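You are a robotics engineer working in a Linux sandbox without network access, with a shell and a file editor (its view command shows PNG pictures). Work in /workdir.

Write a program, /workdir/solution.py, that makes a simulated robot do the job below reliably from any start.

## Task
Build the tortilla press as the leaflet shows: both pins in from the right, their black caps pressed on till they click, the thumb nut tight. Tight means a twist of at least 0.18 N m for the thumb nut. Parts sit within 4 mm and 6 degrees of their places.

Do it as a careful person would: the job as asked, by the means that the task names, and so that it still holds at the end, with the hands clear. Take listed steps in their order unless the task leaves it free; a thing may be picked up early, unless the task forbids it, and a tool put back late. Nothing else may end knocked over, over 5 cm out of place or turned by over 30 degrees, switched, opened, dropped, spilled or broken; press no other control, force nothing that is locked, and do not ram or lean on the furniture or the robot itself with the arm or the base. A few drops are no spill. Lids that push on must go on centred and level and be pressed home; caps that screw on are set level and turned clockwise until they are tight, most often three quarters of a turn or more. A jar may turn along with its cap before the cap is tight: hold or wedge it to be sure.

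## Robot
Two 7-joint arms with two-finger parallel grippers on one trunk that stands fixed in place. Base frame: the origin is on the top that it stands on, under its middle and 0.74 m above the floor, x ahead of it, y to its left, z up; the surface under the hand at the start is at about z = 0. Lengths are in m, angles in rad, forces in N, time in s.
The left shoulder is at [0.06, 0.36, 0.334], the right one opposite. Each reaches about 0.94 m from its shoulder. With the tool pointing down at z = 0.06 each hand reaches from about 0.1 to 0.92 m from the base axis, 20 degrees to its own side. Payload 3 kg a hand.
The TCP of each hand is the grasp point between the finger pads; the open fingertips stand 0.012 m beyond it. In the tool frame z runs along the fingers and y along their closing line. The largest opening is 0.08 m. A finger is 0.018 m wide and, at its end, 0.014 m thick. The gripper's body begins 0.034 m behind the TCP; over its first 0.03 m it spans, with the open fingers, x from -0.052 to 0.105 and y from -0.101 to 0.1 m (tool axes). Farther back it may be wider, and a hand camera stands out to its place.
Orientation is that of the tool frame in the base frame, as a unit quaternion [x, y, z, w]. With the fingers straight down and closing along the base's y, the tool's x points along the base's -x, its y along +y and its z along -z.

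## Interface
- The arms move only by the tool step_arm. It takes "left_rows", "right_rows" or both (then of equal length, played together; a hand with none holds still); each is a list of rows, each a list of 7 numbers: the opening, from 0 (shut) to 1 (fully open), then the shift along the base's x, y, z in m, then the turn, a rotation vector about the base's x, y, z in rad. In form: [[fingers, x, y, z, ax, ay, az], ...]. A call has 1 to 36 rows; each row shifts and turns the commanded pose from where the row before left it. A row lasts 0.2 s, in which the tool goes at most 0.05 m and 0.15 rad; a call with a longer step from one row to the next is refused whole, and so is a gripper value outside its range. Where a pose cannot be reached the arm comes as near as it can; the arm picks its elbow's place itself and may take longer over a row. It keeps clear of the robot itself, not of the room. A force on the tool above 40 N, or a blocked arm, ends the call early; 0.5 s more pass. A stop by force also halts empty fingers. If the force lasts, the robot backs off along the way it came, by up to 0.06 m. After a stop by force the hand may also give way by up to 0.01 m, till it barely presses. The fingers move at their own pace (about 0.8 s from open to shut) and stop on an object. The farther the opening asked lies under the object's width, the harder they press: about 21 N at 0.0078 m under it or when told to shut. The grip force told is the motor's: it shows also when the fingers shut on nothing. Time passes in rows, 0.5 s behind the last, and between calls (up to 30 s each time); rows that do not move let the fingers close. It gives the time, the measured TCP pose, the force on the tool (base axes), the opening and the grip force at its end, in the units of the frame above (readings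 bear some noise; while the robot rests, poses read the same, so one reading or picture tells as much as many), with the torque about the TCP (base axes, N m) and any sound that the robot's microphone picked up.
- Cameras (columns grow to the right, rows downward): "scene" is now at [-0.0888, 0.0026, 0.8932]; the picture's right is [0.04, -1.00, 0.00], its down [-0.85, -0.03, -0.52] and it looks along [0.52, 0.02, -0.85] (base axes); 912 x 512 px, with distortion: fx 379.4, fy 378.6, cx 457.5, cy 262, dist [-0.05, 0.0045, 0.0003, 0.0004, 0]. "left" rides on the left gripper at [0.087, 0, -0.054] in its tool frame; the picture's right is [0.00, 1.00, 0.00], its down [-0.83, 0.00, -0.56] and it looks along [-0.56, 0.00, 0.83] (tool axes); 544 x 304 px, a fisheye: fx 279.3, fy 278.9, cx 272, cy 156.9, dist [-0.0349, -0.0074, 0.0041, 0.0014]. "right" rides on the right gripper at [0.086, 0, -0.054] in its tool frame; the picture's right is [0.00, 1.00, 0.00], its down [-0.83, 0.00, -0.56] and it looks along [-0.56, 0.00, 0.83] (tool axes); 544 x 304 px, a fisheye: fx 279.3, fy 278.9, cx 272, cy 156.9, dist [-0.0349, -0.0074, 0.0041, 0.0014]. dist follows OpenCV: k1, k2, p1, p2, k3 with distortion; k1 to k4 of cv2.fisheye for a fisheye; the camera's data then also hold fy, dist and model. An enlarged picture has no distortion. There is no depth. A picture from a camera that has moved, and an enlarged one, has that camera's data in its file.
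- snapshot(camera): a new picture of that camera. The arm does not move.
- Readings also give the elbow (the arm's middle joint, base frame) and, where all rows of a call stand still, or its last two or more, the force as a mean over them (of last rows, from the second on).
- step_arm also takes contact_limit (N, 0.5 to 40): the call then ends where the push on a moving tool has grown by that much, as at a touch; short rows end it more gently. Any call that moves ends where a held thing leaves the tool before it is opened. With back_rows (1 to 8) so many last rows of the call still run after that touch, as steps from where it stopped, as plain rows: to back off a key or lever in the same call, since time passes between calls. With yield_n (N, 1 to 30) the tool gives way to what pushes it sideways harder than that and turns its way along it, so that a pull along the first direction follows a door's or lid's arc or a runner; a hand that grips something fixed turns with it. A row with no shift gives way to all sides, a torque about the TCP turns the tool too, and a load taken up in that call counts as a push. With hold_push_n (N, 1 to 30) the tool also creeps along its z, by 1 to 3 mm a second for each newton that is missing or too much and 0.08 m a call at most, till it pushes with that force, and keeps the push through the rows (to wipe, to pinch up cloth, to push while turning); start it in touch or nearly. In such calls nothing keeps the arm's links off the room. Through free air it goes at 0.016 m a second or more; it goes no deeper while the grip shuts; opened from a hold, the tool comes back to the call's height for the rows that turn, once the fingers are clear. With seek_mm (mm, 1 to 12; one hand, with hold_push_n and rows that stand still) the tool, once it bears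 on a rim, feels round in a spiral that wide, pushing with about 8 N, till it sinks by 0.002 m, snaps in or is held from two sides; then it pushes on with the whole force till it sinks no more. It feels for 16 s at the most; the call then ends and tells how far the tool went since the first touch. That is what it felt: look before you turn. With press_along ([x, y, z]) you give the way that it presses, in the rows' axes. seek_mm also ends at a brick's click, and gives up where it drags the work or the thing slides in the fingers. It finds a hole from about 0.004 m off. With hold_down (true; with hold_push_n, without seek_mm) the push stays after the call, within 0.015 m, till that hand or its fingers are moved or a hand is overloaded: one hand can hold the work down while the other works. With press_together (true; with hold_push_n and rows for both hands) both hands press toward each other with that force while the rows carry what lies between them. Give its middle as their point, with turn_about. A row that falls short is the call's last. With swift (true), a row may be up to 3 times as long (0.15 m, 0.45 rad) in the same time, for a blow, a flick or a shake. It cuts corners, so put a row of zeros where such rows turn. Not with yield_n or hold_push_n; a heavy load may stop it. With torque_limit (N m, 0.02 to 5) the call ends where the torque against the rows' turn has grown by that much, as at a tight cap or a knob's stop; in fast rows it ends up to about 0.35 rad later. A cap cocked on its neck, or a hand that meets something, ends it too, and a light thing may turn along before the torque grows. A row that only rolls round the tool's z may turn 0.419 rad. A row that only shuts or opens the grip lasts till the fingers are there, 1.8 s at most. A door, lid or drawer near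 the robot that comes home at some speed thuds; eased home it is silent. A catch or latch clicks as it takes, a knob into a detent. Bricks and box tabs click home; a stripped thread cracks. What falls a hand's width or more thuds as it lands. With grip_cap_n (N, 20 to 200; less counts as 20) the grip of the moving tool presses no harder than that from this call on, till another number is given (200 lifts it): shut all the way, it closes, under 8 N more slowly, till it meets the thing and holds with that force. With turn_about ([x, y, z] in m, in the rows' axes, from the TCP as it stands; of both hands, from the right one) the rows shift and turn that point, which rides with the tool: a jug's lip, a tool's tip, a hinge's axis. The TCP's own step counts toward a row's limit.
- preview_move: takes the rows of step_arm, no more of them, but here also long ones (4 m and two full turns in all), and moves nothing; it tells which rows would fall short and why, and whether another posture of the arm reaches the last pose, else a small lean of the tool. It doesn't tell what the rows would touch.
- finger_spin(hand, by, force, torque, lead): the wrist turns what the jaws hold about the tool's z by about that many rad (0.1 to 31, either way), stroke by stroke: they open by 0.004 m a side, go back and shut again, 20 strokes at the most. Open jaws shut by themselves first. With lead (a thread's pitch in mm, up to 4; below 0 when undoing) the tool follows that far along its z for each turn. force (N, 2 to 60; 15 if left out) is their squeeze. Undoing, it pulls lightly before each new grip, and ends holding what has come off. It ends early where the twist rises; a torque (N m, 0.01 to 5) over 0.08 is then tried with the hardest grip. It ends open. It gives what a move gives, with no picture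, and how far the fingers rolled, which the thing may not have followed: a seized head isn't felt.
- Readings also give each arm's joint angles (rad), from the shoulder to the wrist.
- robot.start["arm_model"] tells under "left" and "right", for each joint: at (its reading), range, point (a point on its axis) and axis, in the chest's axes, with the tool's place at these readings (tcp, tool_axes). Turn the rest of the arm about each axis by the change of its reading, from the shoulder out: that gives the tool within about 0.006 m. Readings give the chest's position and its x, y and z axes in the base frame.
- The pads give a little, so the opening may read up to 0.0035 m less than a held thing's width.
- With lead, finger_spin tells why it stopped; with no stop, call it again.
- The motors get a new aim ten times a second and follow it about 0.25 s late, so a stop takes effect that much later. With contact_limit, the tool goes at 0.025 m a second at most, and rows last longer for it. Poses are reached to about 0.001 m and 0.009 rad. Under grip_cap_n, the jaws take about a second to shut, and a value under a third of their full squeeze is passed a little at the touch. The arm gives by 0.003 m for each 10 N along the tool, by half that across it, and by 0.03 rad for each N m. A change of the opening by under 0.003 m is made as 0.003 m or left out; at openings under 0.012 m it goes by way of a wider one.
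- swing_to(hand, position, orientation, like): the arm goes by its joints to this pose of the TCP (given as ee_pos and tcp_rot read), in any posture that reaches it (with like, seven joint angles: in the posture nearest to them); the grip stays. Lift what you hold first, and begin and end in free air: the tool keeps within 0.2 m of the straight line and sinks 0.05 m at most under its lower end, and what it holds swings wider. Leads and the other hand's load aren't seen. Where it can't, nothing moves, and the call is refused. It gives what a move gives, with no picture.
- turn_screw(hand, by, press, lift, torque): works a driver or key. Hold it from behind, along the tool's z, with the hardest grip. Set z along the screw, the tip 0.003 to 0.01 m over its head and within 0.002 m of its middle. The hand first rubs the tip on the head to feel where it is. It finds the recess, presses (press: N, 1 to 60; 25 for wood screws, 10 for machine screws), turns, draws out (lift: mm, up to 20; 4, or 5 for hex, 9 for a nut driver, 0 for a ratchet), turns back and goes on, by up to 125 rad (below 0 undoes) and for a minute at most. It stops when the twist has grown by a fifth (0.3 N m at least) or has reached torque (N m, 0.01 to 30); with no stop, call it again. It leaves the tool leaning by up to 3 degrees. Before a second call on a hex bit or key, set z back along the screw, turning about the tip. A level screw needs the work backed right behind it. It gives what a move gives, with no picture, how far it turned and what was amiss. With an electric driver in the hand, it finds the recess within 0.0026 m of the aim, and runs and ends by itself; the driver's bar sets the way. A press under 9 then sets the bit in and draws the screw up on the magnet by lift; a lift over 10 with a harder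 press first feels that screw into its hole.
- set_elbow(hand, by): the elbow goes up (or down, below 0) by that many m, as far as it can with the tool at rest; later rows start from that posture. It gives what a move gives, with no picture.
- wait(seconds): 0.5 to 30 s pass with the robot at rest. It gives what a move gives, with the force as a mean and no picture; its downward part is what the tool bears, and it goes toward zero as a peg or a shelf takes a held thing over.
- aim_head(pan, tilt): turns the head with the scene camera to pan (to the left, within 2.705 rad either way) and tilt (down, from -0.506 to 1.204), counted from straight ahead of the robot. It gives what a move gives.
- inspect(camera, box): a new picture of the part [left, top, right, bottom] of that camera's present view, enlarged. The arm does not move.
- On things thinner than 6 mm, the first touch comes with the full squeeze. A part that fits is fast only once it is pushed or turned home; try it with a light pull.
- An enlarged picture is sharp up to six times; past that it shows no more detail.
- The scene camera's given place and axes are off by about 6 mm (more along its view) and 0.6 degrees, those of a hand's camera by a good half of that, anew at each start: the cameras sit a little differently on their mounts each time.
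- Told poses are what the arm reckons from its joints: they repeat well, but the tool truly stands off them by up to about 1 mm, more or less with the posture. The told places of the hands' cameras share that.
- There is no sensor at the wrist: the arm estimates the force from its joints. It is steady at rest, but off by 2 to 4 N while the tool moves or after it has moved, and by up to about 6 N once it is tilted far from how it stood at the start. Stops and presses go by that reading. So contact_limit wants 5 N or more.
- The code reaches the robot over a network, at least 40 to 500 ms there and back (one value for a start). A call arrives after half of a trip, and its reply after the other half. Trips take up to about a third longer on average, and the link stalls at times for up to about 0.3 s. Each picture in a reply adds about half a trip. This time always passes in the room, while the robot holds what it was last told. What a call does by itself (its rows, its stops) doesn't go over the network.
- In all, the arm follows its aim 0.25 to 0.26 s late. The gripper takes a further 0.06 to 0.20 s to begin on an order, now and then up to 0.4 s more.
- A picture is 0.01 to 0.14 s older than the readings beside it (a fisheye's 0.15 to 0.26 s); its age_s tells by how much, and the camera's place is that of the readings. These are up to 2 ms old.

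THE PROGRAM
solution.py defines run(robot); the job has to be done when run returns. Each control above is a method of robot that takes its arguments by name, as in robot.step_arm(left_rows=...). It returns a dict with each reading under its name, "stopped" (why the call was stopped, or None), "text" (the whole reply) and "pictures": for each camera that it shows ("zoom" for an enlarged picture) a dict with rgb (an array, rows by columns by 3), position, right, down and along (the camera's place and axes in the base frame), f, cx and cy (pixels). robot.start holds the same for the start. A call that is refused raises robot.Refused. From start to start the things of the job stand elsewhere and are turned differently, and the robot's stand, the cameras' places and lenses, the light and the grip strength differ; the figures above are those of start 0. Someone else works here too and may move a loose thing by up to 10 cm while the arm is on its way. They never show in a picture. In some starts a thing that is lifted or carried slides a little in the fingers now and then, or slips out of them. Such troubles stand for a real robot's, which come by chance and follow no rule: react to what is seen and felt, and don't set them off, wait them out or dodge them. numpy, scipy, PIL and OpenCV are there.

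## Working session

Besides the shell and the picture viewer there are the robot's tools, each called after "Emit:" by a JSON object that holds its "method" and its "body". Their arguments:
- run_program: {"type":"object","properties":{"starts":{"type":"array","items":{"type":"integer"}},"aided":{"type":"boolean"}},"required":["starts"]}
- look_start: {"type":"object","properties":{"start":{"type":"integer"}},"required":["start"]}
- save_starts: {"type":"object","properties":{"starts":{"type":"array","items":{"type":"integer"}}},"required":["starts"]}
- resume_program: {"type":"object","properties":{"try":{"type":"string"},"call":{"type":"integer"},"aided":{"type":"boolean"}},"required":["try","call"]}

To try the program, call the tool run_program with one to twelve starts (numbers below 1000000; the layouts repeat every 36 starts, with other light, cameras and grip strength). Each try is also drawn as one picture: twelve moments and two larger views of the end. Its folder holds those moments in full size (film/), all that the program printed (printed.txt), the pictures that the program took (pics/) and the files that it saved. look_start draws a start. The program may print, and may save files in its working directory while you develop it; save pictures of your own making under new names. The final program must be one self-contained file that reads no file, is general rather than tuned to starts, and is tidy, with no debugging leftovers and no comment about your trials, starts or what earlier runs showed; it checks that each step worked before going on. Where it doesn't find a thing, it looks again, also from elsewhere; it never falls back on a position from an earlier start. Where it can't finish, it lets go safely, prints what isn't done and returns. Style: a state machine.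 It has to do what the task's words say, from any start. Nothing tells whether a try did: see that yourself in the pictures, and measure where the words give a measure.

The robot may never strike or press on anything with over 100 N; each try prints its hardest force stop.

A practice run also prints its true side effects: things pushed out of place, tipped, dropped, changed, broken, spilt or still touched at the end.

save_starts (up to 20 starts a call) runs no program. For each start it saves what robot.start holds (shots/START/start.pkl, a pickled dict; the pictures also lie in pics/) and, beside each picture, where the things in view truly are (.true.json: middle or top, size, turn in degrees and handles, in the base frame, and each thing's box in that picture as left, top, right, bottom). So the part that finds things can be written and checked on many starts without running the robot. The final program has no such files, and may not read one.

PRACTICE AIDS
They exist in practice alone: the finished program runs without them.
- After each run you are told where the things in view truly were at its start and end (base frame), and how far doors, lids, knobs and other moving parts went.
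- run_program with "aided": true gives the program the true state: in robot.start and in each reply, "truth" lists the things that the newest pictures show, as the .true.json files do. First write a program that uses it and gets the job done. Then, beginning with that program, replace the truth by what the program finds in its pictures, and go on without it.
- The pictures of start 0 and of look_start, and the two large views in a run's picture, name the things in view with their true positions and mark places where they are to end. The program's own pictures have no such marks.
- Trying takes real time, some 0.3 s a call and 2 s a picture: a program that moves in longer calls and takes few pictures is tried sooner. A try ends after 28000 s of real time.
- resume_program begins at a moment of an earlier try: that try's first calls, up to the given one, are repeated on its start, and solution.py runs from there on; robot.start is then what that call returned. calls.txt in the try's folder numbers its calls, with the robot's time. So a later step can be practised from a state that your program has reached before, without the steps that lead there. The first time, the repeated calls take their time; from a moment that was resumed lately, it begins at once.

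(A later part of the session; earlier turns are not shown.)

```bash
cd /workdir && ls && wc -l src/*.py
```

```text
build.py
cfg.py
dev
exp
mont.py
pics
runs
shots
solution.py
src
start0
tr.py
v
   328 src/10_geometry.py
   207 src/20_parts.py
   183 src/30_fit.py
    57 src/35_world.py
   372 src/40_find.py
   108 src/50_arm.py
   324 src/60_motion.py
   302 src/70_grasps.py
   107 src/80_survey.py
    68 src/85_sight.py
   199 src/90_job.py
  2255 total
```

```bash
cd /workdir && cat src/10_geometry.py src/20_parts.py
```

```text
import itertools
from collections import Counter, namedtuple
from functools import cache, cached_property, partial

import cv2
import numpy as np
from scipy.sparse.csgraph import dijkstra
from scipy.spatial import cKDTree
from scipy.spatial.transform import Rotation

MM = 1e-3
DEG = np.pi / 180
X, Y, Z = np.eye(3)


# ---------------------------------------------------------------- geometry

def unit(v):
    return v / np.maximum(np.linalg.norm(v, axis=-1, keepdims=True), 1e-12)


def turn(vector):
    """Rotation matrix of a rotation vector."""
    return cv2.Rodrigues(np.asarray(vector, float))[0]


def turn_vector(rotation):
    return Rotation.from_matrix(rotation).as_rotvec()


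def frame(position=(0, 0, 0), rotation=None):
    pose = np.eye(4)
    pose[:3, 3] = position
    if rotation is not None:
        pose[:3, :3] = rotation
    return pose


def spin(axis, angle):
    return frame(rotation=turn(axis * angle))


def inverse(pose):
    return frame(-pose[:3, :3].T @ pose[:3, 3], pose[:3, :3].T)


def apply(pose, points):
    return np.asarray(points, float) @ pose[:3, :3].T + pose[:3, 3]


def shifted(pose, shift):
    return frame(pose[:3, 3] + shift, pose[:3, :3])


def nudged(pose, step):
    """The pose shifted by step[:3] and turned about its own origin by step[3:]."""
    return frame(pose[:3, 3] + step[:3], turn(step[3:]) @ pose[:3, :3])


def step_between(start, end):
    return np.r_[end[:3, 3] - start[:3, 3], turn_vector(end[:3, :3] @ start[:3, :3].T)]


def distance(a, b):
    return np.linalg.norm(a[:3, 3] - b[:3, 3])


def angle_between(a, b):
    return np.arccos(np.clip(unit(a) @ unit(b), -1, 1))


def turn_onto(a, b):
    """The shortest rotation that takes direction a to direction b."""
    axis = np.cross(a, b)
    if np.linalg.norm(axis) < 1e-9:
        axis = np.cross(a, X if abs(a[0]) < 0.9 else Y)
    return turn(unit(axis) * angle_between(a, b))


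def cross(a, b):
    return a[..., [1, 2, 0]] * b[..., [2, 0, 1]] - a[..., [2, 0, 1]] * b[..., [1, 2, 0]]


class Solids:
    """A set of boxes and cylinders (along their own z), for sight and collision tests."""

    def __init__(self, poses=(), halves=(), rounds=()):
        self.poses = np.array(poses, float).reshape(-1, 4, 4)
        self.halves = np.array(halves, float).reshape(-1, 3)
        self.rounds = np.array(rounds, bool)

    def __len__(self):
        return len(self.rounds)

    @staticmethod
    def join(sets):
        sets = [Solids(), *sets]
        return Solids(*(np.concatenate([getattr(s, name) for s in sets])
                        for name in ('poses', 'halves', 'rounds')))

    def moved(self, pose):
        return Solids(pose @ self.poses, self.halves, self.rounds)

    def grown(self, margin):
        return Solids(self.poses, self.halves + margin, self.rounds)

    def pick(self, which):
        return Solids(self.poses[which], self.halves[which], self.rounds[which])

    def local(self, points):
        return (points[None] - self.poses[:, None, :3, 3]) @ self.poses[:, :3, :3]

    def distances(self, points):
        """Signed distance from each solid (rows) to each point (columns)."""
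        return self.distances_local(self.local(points))

    def distances_local(self, points):
        q = np.abs(points)
        q[self.rounds, :, 0] = np.hypot(q[self.rounds, :, 0], q[self.rounds, :, 1])
        q[self.rounds, :, 1] = -1
        q -= self.halves[:, None]
        a, b, c = q[..., 0], q[..., 1], q[..., 2]
        outside = np.sqrt(np.maximum(a, 0) ** 2 + np.maximum(b, 0) ** 2 + np.maximum(c, 0) ** 2)
        return outside + np.minimum(np.maximum(np.maximum(a, b), c), 0)

    def near(self, point, reach):
        return self.pick(self.distances(np.array([point]))[:, 0] < reach)

    def hide(self, points, eye):
        """Which points are hidden from the eye."""
        if not len(self) or not len(points):
            return np.zeros(len(points), bool)
        middle = points.mean(0)
        spread = np.linalg.norm(points - middle, axis=1).max()
        centres = self.poses[:, :3, 3] - middle
        sight = eye - middle
        along = np.clip(centres @ sight / (sight @ sight), 0, 1)
        aside = np.linalg.norm(centres - along[:, None] * sight, axis=1)
        close = self.pick(aside < spread + np.linalg.norm(self.halves, axis=1))
        start = close.local(points)
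        ray = close.local(eye[None]) - start
        ray[np.abs(ray) < 1e-9] = 1e-9
        half = close.halves[:, None]
        first, second = (-half - start) / ray, (half - start) / ray
        low, high = np.minimum(first, second), np.maximum(first, second)
        enter = np.maximum(np.maximum(low[..., 0], low[..., 1]), np.maximum(low[..., 2], 0))
        leave = np.minimum(np.minimum(high[..., 0], high[..., 1]), np.minimum(high[..., 2], 1))
        hit = enter < leave
        r = close.rounds
        flat, way = start[r, :, :2], ray[r, :, :2]
        nearest = np.clip(-(flat * way).sum(2) / (way * way).sum(2), enter[r], leave[r])
        hit[r] &= np.linalg.norm(flat + nearest[..., None] * way, axis=2) < close.halves[r, :1]
        return hit.any(0)


def split(points, size):
    """Cut a set of points into compact groups of equal size."""
    if len(points) <= size:
        return [np.resize(points, (size, 3))]
    ordered = points[np.argsort(points[:, np.ptp(points, axis=0).argmax()])]
    return split(ordered[:len(points) // 2], size) + split(ordered[len(points) // 2:], size)


class Cloud:
    """The skin of something that moves, grouped for quick distance tests."""

    def __init__(self, points):
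        self.groups = np.array(split(points, 48))
        self.centres = (self.groups.min(1) + self.groups.max(1)) / 2
        self.radii = np.linalg.norm(self.groups - self.centres[:, None], axis=2).max(1)

    def gaps(self, poses, solids, reach):
        """For each pose the least distance to the solids, as far as it is under `reach`."""
        gaps = np.full(len(poses), reach)
        for first in range(0, len(poses), 100):
            batch = poses[first:first + 100]
            centres = self.centres @ batch[:, :3, :3].transpose(0, 2, 1) + batch[:, None, :3, 3]
            middle = centres.mean((0, 1))
            spread = (np.linalg.norm(centres - middle, axis=2) + self.radii).max()
            close = solids.near(middle, spread + reach)
            rough = close.distances(centres.reshape(-1, 3)).reshape(len(close), *centres.shape[:2])
            solid, pose, group = np.nonzero(rough - self.radii < reach)
            relative = np.linalg.inv(close.poses)[solid] @ batch[pose]
            local = self.groups[group] @ relative[:, :3, :3].transpose(0, 2, 1) + relative[:, None, :3, 3]
            np.minimum.at(gaps, first + pose, close.pick(solid).distances_local(local).min(1))
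        return gaps


class Shape:
    """A rigid model: solids, sample points on its edges and on its skin. Sizes are given in mm."""

    def __init__(self, spacing):
        self.spacing = spacing
        self.solids = Solids()
        self.edges = np.zeros((0, 4, 3))
        self.sides = np.zeros((0, 4))
        self.skin = np.zeros((0, 2, 3))
        self.hulls = []

    @cached_property
    def cloud(self):
        return Cloud(self.skin[:, 0])

    @cached_property
    def core(self):
        """Points well inside the solids."""
        random = np.random.default_rng(0)
        areas = np.sort(self.solids.halves)[:, 1:].prod(1)
        which = random.choice(len(areas), 40, p=areas / areas.sum())
        inside = random.uniform(-1, 1, (40, 3)) * np.maximum(self.solids.halves[which] - 3 * MM, 0.3 * MM)
        inside[self.solids.rounds[which], :2] *= 0.75
        return np.einsum('nij,nj->ni', self.solids.poses[which, :3, :3], inside) + self.solids.poses[which, :3, 3]

    def count(self, length, spacing=None):
        return max(2, int(round(length) / (spacing or self.spacing) + 0.5))

    def add_edges(self, points, tangents, first, second):
        parts = np.broadcast_arrays(np.asarray(points) * MM, tangents, first, second)
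        self.edges = np.concatenate([self.edges, np.stack(parts, 1)])

    def add_skin(self, points, normals):
        parts = np.broadcast_arrays(np.asarray(points) * MM, normals)
        self.skin = np.concatenate([self.skin, np.stack(parts, 1)])

    def add_solid(self, centre, half, is_round, rotation=None):
        solid = Solids([frame(np.array(centre) * MM, rotation)], [np.array(half) * MM], [is_round])
        self.solids = Solids.join([self.solids, solid])

    def line(self, start, end, first, second):
        start, end = np.array(start, float), np.array(end, float)
        n = int(3.3 * np.sqrt(self.count(np.linalg.norm(end - start))))
        points = start + (np.arange(n)[:, None] + 0.5) / n * (end - start)
        self.add_edges(points, unit(end - start), first, second)
        return self

    def box(self, xs, ys, zs, drawn=True):
        bounds = np.array([xs, ys, zs], float)
        centre, half = bounds.mean(1), np.abs(np.diff(bounds)[:, 0]) / 2
        self.add_solid(centre, half, False)
        self.hulls.append((centre + half * list(itertools.product((-1, 1), repeat=3))) * MM)
        for i in range(3):
            j, k = (i + 1) % 3, (i + 2) % 3
            a, b, c = np.eye(3)[[i, j, k]]
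            if drawn:
                for s, t in itertools.product((-1, 1), repeat=2):
                    middle = centre + s * half[j] * b + t * half[k] * c
                    self.line(middle - half[i] * a, middle + half[i] * a, s * b, t * c)
            u, v = (np.linspace(-1, 1, self.count(2 * half[m], 2.5 * self.spacing) + 1) * half[m]
                    for m in (j, k))
            grid = (u[:, None, None] * b + v[None, :, None] * c).reshape(-1, 3)
            for s in (-1, 1):
                self.add_skin(centre + s * half[i] * a + grid, s * a)
        return self

    def include(self, other, position, rotation):
        """Add another shape, shifted and turned."""
        pose = frame(np.array(position) * MM, rotation)
        self.solids = Solids.join([self.solids, other.solids.moved(pose)])
        self.add_skin(apply(pose, other.skin[:, 0]) / MM, other.skin[:, 1] @ rotation.T)
        self.add_edges(apply(pose, other.edges[:, 0]) / MM, *other.edges[:, 1:].transpose(1, 0, 2) @ rotation.T)
        self.hulls += [apply(pose, hull) for hull in other.hulls]
        return self

    def ring(self, radius, least=12):
        n = max(least, self.count(2 * np.pi * radius))
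        angles = (np.arange(n) + 0.5) * 2 * np.pi / n
        return np.stack([np.cos(angles), np.sin(angles), np.zeros(n)], 1)

    def hole(self, centre, normal, diameter):
        radial = self.ring(diameter / 2, 20) @ turn_onto(Z, normal).T
        self.add_edges(centre + radial * diameter / 2, np.cross(normal, radial), normal, normal)
        return self

    def square_hole(self, centre, width):
        corners = centre + width / 2 * np.array([[1, 1, 0], [-1, 1, 0], [-1, -1, 0], [1, -1, 0]])
        for i in range(4):
            self.line(corners[i - 1], corners[i], Z, Z)
        return self

    def lathe(self, profile, at=(0, 0)):
        """A turned solid along z; the profile lists (radius, height) from the bottom up."""
        at = np.r_[at, 0.0]
        profile = np.array([(0, profile[0][1]), *profile, (0, profile[-1][1])], float)
        run = np.diff(profile, axis=0)
        normals = unit(np.stack([run[:, 1], -run[:, 0]], 1))
        hull = []
        for (radius, height), below, above in zip(profile[1:-1], normals, normals[1:]):
            radial = self.ring(radius)
            self.add_edges(at + radial * radius + height * Z, np.cross(Z, radial),
                           radial * below[0] + Z * below[1], radial * above[0] + Z * above[1])
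            hull.append(at + self.ring(0) * radius + height * Z)
        self.hulls.append(np.concatenate(hull) * MM)
        for (r0, z0), (r1, z1), normal in zip(profile, profile[1:], normals):
            for f in np.linspace(0, 1, self.count(np.hypot(r1 - r0, z1 - z0), 2.5 * self.spacing)):
                radial = self.ring(max(r0, r1) / 2.5, 8)
                self.add_skin(at + radial * (r0 + f * (r1 - r0)) + (z0 + f * (z1 - z0)) * Z,
                              radial * normal[0] + Z * normal[1])
            if z1 > z0:
                radius = min(r0, r1)
                self.add_solid(at + (z0 + z1) / 2 * Z, (radius, radius, (z1 - z0) / 2), True)
                n = self.count(z1 - z0)
                f = (np.arange(n)[:, None] + 0.5) / n
                points = ((1 - f) * (r0, z0) + f * (r1, z1)) * MM
                self.sides = np.concatenate([self.sides, np.c_[points, np.tile(normal, (n, 1))]])
                self.lathe_at = at * MM
        return self

    def outline(self, eye):
        """Edge points that face the eye (own frame): points, tangents, and outward
        normals, which are zero where the edge isn't part of the silhouette."""
        points, tangents, first, second = self.edges.transpose(1, 0, 2)
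        sight = unit(eye - points)
        a, b = (sight * first).sum(1), (sight * second).sum(1)
        keep = np.maximum(a, b) > 0.1
        outward = (first + second) * (np.minimum(a, b) < 0)[:, None]
        found = [(points[keep], tangents[keep], outward[keep])]
        if len(self.sides):
            eye = eye - self.lathe_at
            radius, height, nr, nz = self.sides.T
            cosine = (radius - nz * (eye[2] - height) / nr) / max(np.hypot(*eye[:2]), 1e-6)
            keep = np.abs(cosine) < 0.98
            radius, height, nr, nz = self.sides[keep].T[:, :, None]
            for sign in (-1, 1):
                angle = np.arctan2(eye[1], eye[0]) + sign * np.arccos(cosine[keep])
                radial = np.stack([np.cos(angle), np.sin(angle), 0 * angle], 1)
                found.append((self.lathe_at + radial * radius + Z * height,
                              Z * nr - radial * nz, radial * nr + Z * nz))
        return tuple(np.concatenate(column) for column in zip(*found))


# ---------------------------------------------------------------- the kit

HALF_TURNS = [spin(axis, np.pi) for axis in (X, Y, Z)]


class Kind:
    """What is known of one sort of thing.

    `tone` is its colour against that of the press base, `rests` the own directions that may
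    point up, `twins` the turns that leave it the same (a `turned` thing may also spin round its z),
    `lookalikes` those that nearly do, and `holds` the faces by which the fingers may take it."""

    def __init__(self, name, shape, tone, rests=(Z,), turned=False, twins=(), lookalikes=(), holds=(),
                 step=None):
        self.name, self.shape, self.tone, self.rests, self.turned = name, shape, tone, rests, turned
        self.twins, self.lookalikes, self.holds = [np.eye(4), *twins], lookalikes, holds
        self.seats = {}
        self.corners = np.concatenate(shape.hulls)
        self.radius = np.linalg.norm(self.corners, axis=1).max()
        self.step = step or np.clip(0.055 * self.radius + 2 * MM, 2.5 * MM, 10 * MM)

    def resting(self, up, position, yaw):
        """The pose in which the thing rests on a level surface at that position."""
        rotation = turn(Z * yaw) @ turn_onto(up, Z)
        return frame(position - Z * (self.corners @ up).min(), rotation)

    @cached_property
    def symmetries(self):
        spins = [spin(Z, angle * DEG) for angle in range(0, 360 if self.turned else 1, 15)]
        return np.array([twin @ each for twin in self.twins for each in spins])

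    def levelled(self, pose):
        """The same pose, but with the y of a turned thing level."""
        across = np.cross(Z, pose[:3, 2])
        if not self.turned or np.linalg.norm(across) < 1e-3:
            return pose
        return frame(pose[:3, 3], np.array([np.cross(unit(across), pose[:3, 2]), unit(across), pose[:3, 2]]).T)

    def matched(self, pose, near):
        """Of the poses in which the thing is the same as in this one, that which is nearest to another."""
        options = [pose @ twin for twin in self.twins]
        if self.turned:
            options = [frame(o[:3, 3], turn_onto(near[:3, 2], o[:3, 2]) @ near[:3, :3]) for o in options]
        return min(options, key=lambda option: np.linalg.norm(step_between(option, near)[3:]))

    def misfit(self, pose, wanted):
        """How far such a thing is from where it is wanted: distance and angle."""
        step = step_between(pose, self.matched(wanted, pose))
        return np.linalg.norm(step[:3]), np.linalg.norm(step[3:])


class Hold:
    """A pair of faces, `width` apart along the axis, with their middle and half size.
    The pads are best set at `aim`, and may be as far as `slide` from it. Given in mm."""

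    def __init__(self, axis, width, middle, half, aim=None, slide=0 * Z):
        self.axis, self.width, self.slide = axis, width * MM, slide * MM
        self.middle, self.half = np.array(middle) * MM, np.maximum(half, 0.6) * MM
        self.aim = self.middle if aim is None else np.array(aim) * MM

    def covers(self, points):
        return (np.abs(points - self.middle) <= self.half).all(1)


def base_shape():
    shape = Shape(4).box((-125, 125), (-85, 85), (0, 32))
    shape.spacing = 1
    for side in (-1, 1):
        shape.square_hole(np.array([102.3, 68 * side, 32]), 17).square_hole(np.array([-98, 23.5 * side, 32]), 17)
    return shape


def post_board_shape():
    shape = Shape(6).box((-165, 165), (-130, 130), (0, 6)).box((60, 100), (-115, 115), (6, 26))
    return shape.square_hole(np.array([80, -90, 26]), 18.8).square_hole(np.array([80, -30, 26]), 18.8)


def pin_board_shape():
    shape = Shape(6).box((-165, 165), (-140, 140), (0, 6)).box((-135, -105), (-115, -25), (6, 18))
    for x, y in ((130, 70), (130, -60), (75, 0), (75, -60)):
        shape.box((x - 8, x + 8), (y - 3, y + 3), (6, 18), drawn=False)
        for side in (-1, 1):
            shape.box((x + 4.6 * side, x + 8 * side), (y - 3, y + 3), (18, 23), drawn=False)
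    return shape.hole(np.array([-120, -45, 18]), Z, 11).hole(np.array([-120, -95, 18]), Z, 11)


def leaflet_shape():
    shape = Shape(10).box((-191, 0), (-210.5, 210.5), (0, 2))
    shape.include(Shape(10).box((-3, 0), (-210.5, 210.5), (0, 296)), (0, 0, 2), turn(-30 * DEG * Y))
    for side in (-1, 1):
        shape.box((-185, -70), (136 * side, 144 * side), (2, 110), drawn=False)
        shape.box((-170, -120), (136 * side, 144 * side), (110, 200), drawn=False)
    return shape


def post_shape(depth, height, hole_height):
    shape = Shape(1.6).box((-13, 13), (-depth / 2, depth / 2), (-height / 2, height / 2))
    shape.box((-8, 8), (-8, 8), (-height / 2 - 18, -height / 2))
    for side in (-1, 1):
        shape.hole(np.array([0, side * depth / 2, hole_height - height / 2]), Y * side, 8.9)
    return shape


def plate_shape():
    shape = Shape(3).box((-90, 63.4), (-75, 75), (-10, 10)).box((63.4, 90), (-55, 55), (-10, 10))
    shape.box((-31.3, -1.3), (-70, 70), (10, 32))
    for side in (-1, 1):
        shape.hole(np.array([-16.3, 38 * side, 32]), Z, 10.6).hole(np.array([78, 55 * side, 0]), Y * side, 8.9)
    return shape


def pin_shape(length):
    tip, head = -length / 2, length / 2 - 12
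    return Shape(1.6).lathe([(1.5, tip), (4, tip + 4), (4, head), (9, head), (9, head + 12)])


def block_shape():
    shape = Shape(2).box((-14, 14), (-55, 55), (-7, 7))
    for side, face in itertools.product((-1, 1), repeat=2):
        shape.hole(np.array([0, 38 * side, 7 * face]), Z * face, 11)
    return shape


def lever_shape():
    shape = Shape(4).box((-116.8, 116.8), (-11, 11), (-11, 11))
    shape.spacing = 1.5
    shape.lathe([(3.8, 11), (3.8, 51.3), (2.8, 52.3)], (102.7, 0))
    return shape.hole(np.array([-104.1, 11, 0]), Y, 8.9).hole(np.array([-104.1, -11, 0]), -Y, 8.9)


def tube_shape(radius, height, bore):
    shape = Shape(1.3).lathe([(radius, -height / 2), (radius, height / 2)])
    return shape.hole(Z * height / 2, Z, bore).hole(-Z * height / 2, -Z, bore)


LIGHT_WOOD, DARK_WOOD, RED_WOOD = (0, 0, -0.1), (0.11, 0.07, -0.78), (0.24, 0, -0.6)
GREY, PAPER, STEEL = (-0.21, 0.3, -0.28), (-0.15, 0.24, -0.05), (-0.16, 0.26, -0.2)
BLACK, RED, BRASS = (-0.17, 0.31, -0.93), (0.67, 0.2, -0.7), (0.09, -0.65, -0.59)
CENTRE = (0, 0, 0)
QUARTER_TURN = [spin(Z, np.pi / 2)]
BASE = Kind('base', base_shape(), None, step=4 * MM)
POST_BOARD = Kind('post board', post_board_shape(), GREY, lookalikes=HALF_TURNS[2:])
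PIN_BOARD = Kind('pin board', pin_board_shape(), GREY, lookalikes=HALF_TURNS[2:])
LEAFLET = Kind('leaflet', leaflet_shape(), PAPER, step=6 * MM)
TALL_POST = Kind('tall post', post_shape(22, 82, 68), DARK_WOOD, (Z, X, Y), False, HALF_TURNS[2:], QUARTER_TURN,
                 [Hold(X, 26, CENTRE, (0, 11, 41), (0, 0, 24), 12 * Z), Hold(Y, 22, CENTRE, (13, 0, 41), (0, 0, 24), 12 * Z)])
SHORT_POST = Kind('short post', post_shape(24, 28, 10), DARK_WOOD, (Z, X, Y, -Z), False, HALF_TURNS[2:], QUARTER_TURN,
                  [Hold(X, 26, CENTRE, (0, 12, 14), slide=5 * Z), Hold(Y, 24, CENTRE, (13, 0, 14), slide=5 * Z),
                   Hold(Z, 46, (0, 0, -9), (7, 7, 0))])
PLATE = Kind('plate', plate_shape(), RED_WOOD, holds=[Hold(X, 30, (-16.3, 0, 21), (0, 70, 11), (-16.3, 0, 26))],
             step=6 * MM)
LONG_PIN = Kind('long pin', pin_shape(186), STEEL, (X,), True, (), HALF_TURNS[:1],
                [Hold(Y, 8, CENTRE, (0, 0, 80), (0, 0, 15), 24 * Z)])
SHORT_PIN = Kind('short pin', pin_shape(96), STEEL, (X,), True, (), HALF_TURNS[:1],
                 [Hold(Y, 8, CENTRE, (0, 0, 35), (0, 0, 12), 10 * Z)])
CAP = Kind('cap', Shape(1).lathe([(8.4, -9), (9, -8.4), (9, 7), (7, 9)]).hole(-9 * Z, -Z, 10), BLACK,
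           (Z, X, -Z), True, (), HALF_TURNS[:1], [Hold(Y, 18, CENTRE, (0, 0, 7), slide=3 * Z), Hold(Z, 18, CENTRE, (5, 5, 0))])
DOWEL = Kind('dowel', Shape(1).lathe([(3.8, -18), (5, -16.5), (5, 16.5), (3.8, 18)]), LIGHT_WOOD, (Z, X), True,
             HALF_TURNS[:1], (), [Hold(Y, 10, CENTRE, (0, 0, 16.5), (0, 0, 9), 4 * Z), Hold(Z, 36, CENTRE, (3, 3, 0))])
BLOCK = Kind('block', block_shape(), DARK_WOOD, (Z, X), False, HALF_TURNS, (),
             [Hold(X, 28, CENTRE, (0, 55, 7), slide=48 * Y)])
LEVER = Kind('lever', lever_shape(), LIGHT_WOOD, (Z,), False, (),
             [end @ spin(X, roll * np.pi / 2) for end in (np.eye(4), HALF_TURNS[2]) for roll in (0, 1, -1)][1:],
             [Hold(Y, 22, CENTRE, (116, 0, 11), (10, 0, 0), 60 * X)], 6 * MM)
GRIP = Kind('red grip', tube_shape(13, 30, 9.3), RED, (Z, X), True, HALF_TURNS[:1], (),
            [Hold(Y, 26, CENTRE, (0, 0, 15), (0, 0, 2), 7 * Z), Hold(Z, 30, CENTRE, (9, 9, 0))])
NUT = Kind('thumb nut', tube_shape(13.8, 12, 8.7), BRASS, (Z, X), True, HALF_TURNS[:1], (),
           [Hold(Y, 27.6, CENTRE, (3, 0, 6))])


def placed(x, y, z, rotation=None):
    return frame(np.array([x, y, z]) * MM, rotation)


HEAD_LEFT = turn(-np.pi / 2 * X)
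POST_BOARD.seats = {kind: [placed(80, y, z) for y in (90, 30, -30, -90)] for kind, z in ((TALL_POST, 67), (SHORT_POST, 40))}
PIN_BOARD.seats = {LONG_PIN: [placed(130, 4, 22, HEAD_LEFT)], SHORT_PIN: [placed(75, -28, 22, HEAD_LEFT)],
                   DOWEL: [placed(-120, y, 24) for y in (-45, -95)]}

Step = namedtuple('Step', 'name kind seat way run short anchor')


def step(name, kind, seat, way, run, short=0, anchor=None):
    """One part of the leaflet: its seat on the base, and the way and length (mm) of its going in.
    The fingers let go of it `short` of its seat. `anchor` names the part that it goes into or onto."""
    return Step(name, kind, seat, way, run * MM, short * MM, anchor)


STEPS = [
    step('left tall post', TALL_POST, placed(-98, 23.5, 73), -Z, 18),
    step('right tall post', TALL_POST, placed(-98, -23.5, 73), -Z, 18),
    step('left short post', SHORT_POST, placed(102.3, 68, 46), -Z, 18),
    step('right short post', SHORT_POST, placed(102.3, -68, 46), -Z, 18),
    step('plate', PLATE, placed(24.3, 0, 42), -Z, 28, 3.5),
    step('long pin', LONG_PIN, placed(102.3, -1, 42, HEAD_LEFT), -Y, 174, 90, 'left short post'),
    step('cap of the long pin', CAP, placed(102.3, -89, 42, HEAD_LEFT.T), Y, 14, 3, 'long pin'),
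    step('left dowel', DOWEL, placed(8, 38, 74), -Z, 18, 0, 'plate'),
    step('right dowel', DOWEL, placed(8, -38, 74), -Z, 18, 0, 'plate'),
    step('pressure block', BLOCK, placed(8, 0, 81), -Z, 18, 0, 'plate'),
    step('lever', LEVER, placed(6.1, 0, 99), -Z, 26),
    step('short pin', SHORT_PIN, placed(-98, -1.5, 99.5, HEAD_LEFT), -Y, 84, 37, 'left tall post'),
    step('cap of the short pin', CAP, placed(-98, -43.5, 99.5, HEAD_LEFT.T), Y, 14, 3, 'short pin'),
    step('red grip', GRIP, placed(108.8, 0, 125), -Z, 41, 0, 'lever'),
    step('thumb nut', NUT, placed(108.8, 0, 146), -Z, 11, 10, 'lever'),
]
```

```bash
cd /workdir && cat src/30_fit.py src/35_world.py
```

```text
# ---------------------------------------------------------------- fitting models to pictures

class Estimate:
    """A pose that a fit may adjust, with what was believed about it beforehand."""

    def __init__(self, pose=None, shape=None, shift=1.0, rotation=1.0):
        self.pose = np.eye(4) if pose is None else pose
        self.shape, self.riders = shape, []
        self.believe(shift, rotation)

    def believe(self, shift, rotation, axes=np.eye(3)):
        """Take the present pose as known within these spreads along and about the axes."""
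        scaled = np.kron(np.eye(2), axes) / np.r_[np.broadcast_to(shift, 3), np.broadcast_to(rotation, 3)]
        self.prior, self.info = self.pose, scaled @ scaled.T
        return self

    def move_to(self, pose):
        """Give it a new pose, and take along what rides on it."""
        for rider in self.riders:
            rider.pose = pose @ inverse(self.pose) @ rider.pose
        self.pose = pose

    @property
    def position(self):
        return self.pose[:3, 3]

    @property
    def solids(self):
        return self.shape.solids.moved(self.pose)


def told_pose(picture):
    axes = np.array([picture['right'], picture['down'], picture['along']]).T
    return frame(picture['position'], Rotation.from_matrix(axes).as_matrix())


class View:
    """An enlarged picture. `mount` corrects the camera's seat, `stance` the arm's reckoning;
    `white` is the camera's tone of the press base, `screen` the solids of the robot that may hide things."""

    def __init__(self, picture, camera, stance, screen):
        self.rgb = picture['rgb']
        self.told = told_pose(picture)
        self.f, self.centre = picture['f'], np.array([picture['cx'], picture['cy']]) - 0.5
        self.size = np.array(self.rgb.shape[1::-1])
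        self.mount, self.white, self.stance, self.screen = camera.mount, camera.white, stance, screen

    @property
    def pose(self):
        seated = self.told @ self.mount.pose
        return frame(seated[:3, 3] + self.stance.position, self.stance.pose[:3, :3] @ seated[:3, :3])

    @property
    def eye(self):
        return self.pose[:3, 3]

    def project(self, points):
        pose = self.pose
        local = (points - pose[:3, 3]) @ pose[:3, :3]
        return self.f * local[..., :2] / np.maximum(local[..., 2:], 1e-3) + self.centre

    def contains(self, pixels, margin=2):
        return ((pixels > margin) & (pixels < self.size - 1 - margin)).all(-1)

    def rays(self, pixels):
        local = np.c_[(pixels - self.centre) / self.f, np.ones(len(pixels))]
        return unit(local @ self.pose[:3, :3].T)

    def on_level(self, pixels, height):
        rays = self.rays(pixels)
        return self.eye + rays * ((height - self.eye[2]) / np.minimum(rays[:, 2:], -1e-3))

    def scale(self, point):
        """Pixels per metre at that point."""
        pose = self.pose
        return self.f / max((point - pose[:3, 3]) @ pose[:3, 2], 0.02)

    def colours(self, pixels, blur):
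        """The picture at these pixels (a 2-D array of them), smoothed and lifted off black."""
        low = np.clip(pixels.min((0, 1)) - 3 * blur, 0, self.size - 2).astype(int)
        high = np.clip(pixels.max((0, 1)) + 3 * blur + 2, low + 2, self.size).astype(int)
        patch = self.rgb[low[1]:high[1], low[0]:high[0]].astype(np.float32)
        patch = cv2.GaussianBlur(patch, (4 * blur + 1,) * 2, blur)
        return cv2.remap(patch, (pixels - low).astype(np.float32), None, cv2.INTER_LINEAR,
                         borderMode=cv2.BORDER_REPLICATE) + BLACK_LEVEL


Trace = namedtuple('Trace', 'points normals outer')


def trace(view, body, screen):
    """The edges of a body that the view shows: points in the body's frame, their
    normals in the picture, and which of them lie on the silhouette."""
    eye = view.eye
    local, tangents, outward = body.shape.outline(apply(inverse(body.pose), eye))
    points = apply(body.pose, local)
    pixels = view.project(points)
    keep = np.flatnonzero(view.contains(pixels, 3))
    hiding = Solids.join([body.solids.grown(-0.15 * MM), screen])
    keep = keep[~hiding.hide(points[keep] + 0.4 * MM * unit(eye - points[keep]), eye)]
    points, pixels, axes = points[keep], pixels[keep], body.pose[:3, :3].T
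    along = unit(view.project(points + 0.1 * MM * tangents[keep] @ axes) - pixels)
    normals = along[:, ::-1] * (1, -1)
    side = ((view.project(points + 0.1 * MM * outward[keep] @ axes) - pixels) * normals).sum(1)
    normals[side < 0] *= -1
    return Trace(local[keep], normals, outward[keep].any(1))


def find_edges(view, pixels, normals, reach):
    """Search along each normal for the likeliest edge: its offset in pixels and its strength (0 to 1)."""
    pitch = 1 if reach <= 14 else 2
    n = int(np.ceil(reach / pitch)) + 2
    offsets = np.arange(-n, n + 1) * pitch
    line = pixels[:, None] + offsets[None, :, None] * normals[:, None]
    aside = 2 * pitch * normals[:, None, ::-1] * (1, -1)
    profile = view.colours(np.concatenate([line - aside, line, line + aside]), pitch)
    profile = profile.reshape(3, len(pixels), -1, 3).sum(0) / 3
    change = (profile[:, 2:] - profile[:, :-2]) / profile.mean(1)[:, None] @ TONES
    slope = np.sqrt(np.einsum('ijk,ijk->ij', change, change))
    before, here, after = slope[:, :-2], slope[:, 1:-1], slope[:, 2:]
    strength = here ** 2 / (here ** 2 + EDGE_CONTRAST ** 2) * ((here >= before) & (here > after))
    merit = strength * here ** 0.25 * np.exp(-0.5 * (offsets[2:-2] / (0.6 * reach)) ** 2)
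    best = np.arange(len(pixels)), merit.argmax(1)
    bend = np.minimum(before[best] - 2 * here[best] + after[best], -1e-9)
    fraction = np.clip(0.5 * (before[best] - after[best]) / bend, -0.5, 0.5)
    return offsets[2:-2][best[1]] + pitch * fraction, strength[best]


TONES = np.array([[0.3, 0.5, 0.2], [1.5, -1.5, 0], [0, 1.5, -1.5]], np.float32).T
BLACK_LEVEL = 12
EDGE_CONTRAST = 0.06
EDGE_SPREAD = 0.5
EDGE_COUNT = 20
MODEL_SPREAD = 0.15 * MM
Match = namedtuple('Match', 'view body')


def fit(matches, free, screen, reaches, steps=2):
    """Adjust the `free` estimates until the bodies' edges lie on those in the views.

    `reaches` are the shrinking search distances in metres."""
    slots = {id(e): slice(6 * i, 6 * i + 6) for i, e in enumerate(free)}
    bodies = list({id(m.body): m.body for m in matches}.values())
    for stage, reach in enumerate(reaches):
        if stage % 2 == 0:
            traces = [trace(view, body, Solids.join([screen, view.screen] + [b.solids for b in bodies if b is not body]))
                      for view, body in matches]
        for _ in range(steps):
            hessian, gradient = np.zeros((6 * len(free),) * 2), np.zeros(6 * len(free))
            for estimate in free:
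                slot = slots[id(estimate)]
                hessian[slot, slot] += estimate.info
                gradient[slot] += estimate.info @ step_between(estimate.pose, estimate.prior)
            for (view, body), edges in zip(matches, traces):
                if len(edges.points) < 4:
                    continue
                camera = view.pose
                axes, eye = camera[:3, :3], camera[:3, 3]
                points = apply(body.pose, edges.points)
                local = (points - eye) @ axes
                flat = local[:, :2] / local[:, 2:]
                scale = view.f / np.median(local[:, 2])
                span = np.clip(reach * scale, 2.0, 60.0)
                offset, strength = find_edges(view, view.f * flat + view.centre, edges.normals, span)
                weight = strength / (1 + (offset / max(0.3 * span, 0.8)) ** 2) ** 2
                weight *= min(1, EDGE_COUNT / max(weight.sum(), 1)) / max(EDGE_SPREAD, 0.08 * span, MODEL_SPREAD * scale) ** 2
                pull = view.f / local[:, 2:] * np.c_[edges.normals, -(edges.normals * flat).sum(1)]
                world = pull @ axes.T
                rows = np.zeros((len(points), len(gradient)))
                for mover in free:
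                    if body is mover or body in mover.riders:
                        rows[:, slots[id(mover)]] = np.c_[world, cross(points - mover.position, world)]
                if id(view.stance) in slots:
                    rows[:, slots[id(view.stance)]] = -np.c_[world, cross(points - eye, world)]
                if id(view.mount) in slots:
                    rows[:, slots[id(view.mount)]] = -np.c_[pull, cross(local, pull)]
                hessian += rows.T @ (rows * weight[:, None])
                gradient += rows.T @ (weight * offset)
            change = np.linalg.solve(hessian, gradient)
            for estimate in free:
                estimate.move_to(nudged(estimate.pose, change[slots[id(estimate)]]))


class Thing(Estimate):
    """Something on the table."""

    def __init__(self, kind, pose):
        super().__init__(pose, kind.shape)
        self.kind, self.fitted, self.score = kind, False, 0.0

    @property
    def corners(self):
        return apply(self.pose, self.kind.corners)


class World:
    """The room's fixed obstacles and the things on the table."""

    def __init__(self):
        self.room, self.things = Solids(), []

    def solids(self, *ignored):
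        return Solids.join([self.room] + [thing.solids for thing in self.things if thing not in ignored])

    @property
    def base(self):
        return self.all(BASE)[0]

    def all(self, kind):
        return [thing for thing in self.things if thing.kind is kind]

    def level_under(self, thing, *ignored):
        """The height of the level surface that is nearest under the thing."""
        corners = thing.corners
        bottom = corners[:, 2].min()
        foot = corners[corners[:, 2] < bottom + 2 * MM].mean(0)
        solids = Solids.join([other.solids for other in self.things if other not in (thing, *ignored)])
        tops = solids.poses[:, 2, 3] + solids.halves[:, 2]
        under = (np.abs(solids.local(foot[None])[:, 0, :2]) < solids.halves[:, :2]).all(1)
        return tops[under & (solids.poses[:, 2, 2] > 0.99) & (tops < bottom + 3 * MM)].max(initial=0)

    def seats(self, kind):
        return [board.pose @ seat for board in self.things for seat in board.kind.seats.get(kind, ())]

    def at_rest(self, thing, doubt, *ignored):
        """The thing's pose set level on its surface or in its seat, if it's within `doubt` of that."""
        kind, pose = thing.kind, thing.pose
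        up = pose[2, :3]
        if kind.turned and abs(up[2]) < 0.5:
            face, bottom = unit(up * (1, 1, 0)), -np.hypot(*kind.corners[:, :2].T).max()
        else:
            face = np.round(up)
            bottom = (kind.corners @ face).min()
        seats = [seat[2, 3] for seat in self.seats(kind) if np.linalg.norm(seat[:3, 3] - thing.position) < 8 * MM]
        height = seats[0] if seats else self.level_under(thing, *ignored) - bottom
        if angle_between(face, up) < doubt / max(kind.radius, 20 * MM) and abs(pose[2, 3] - height) < doubt:
            return frame((*pose[:2, 3], height), turn_onto(pose[:3, :3] @ face, Z) @ pose[:3, :3])
        return pose
```

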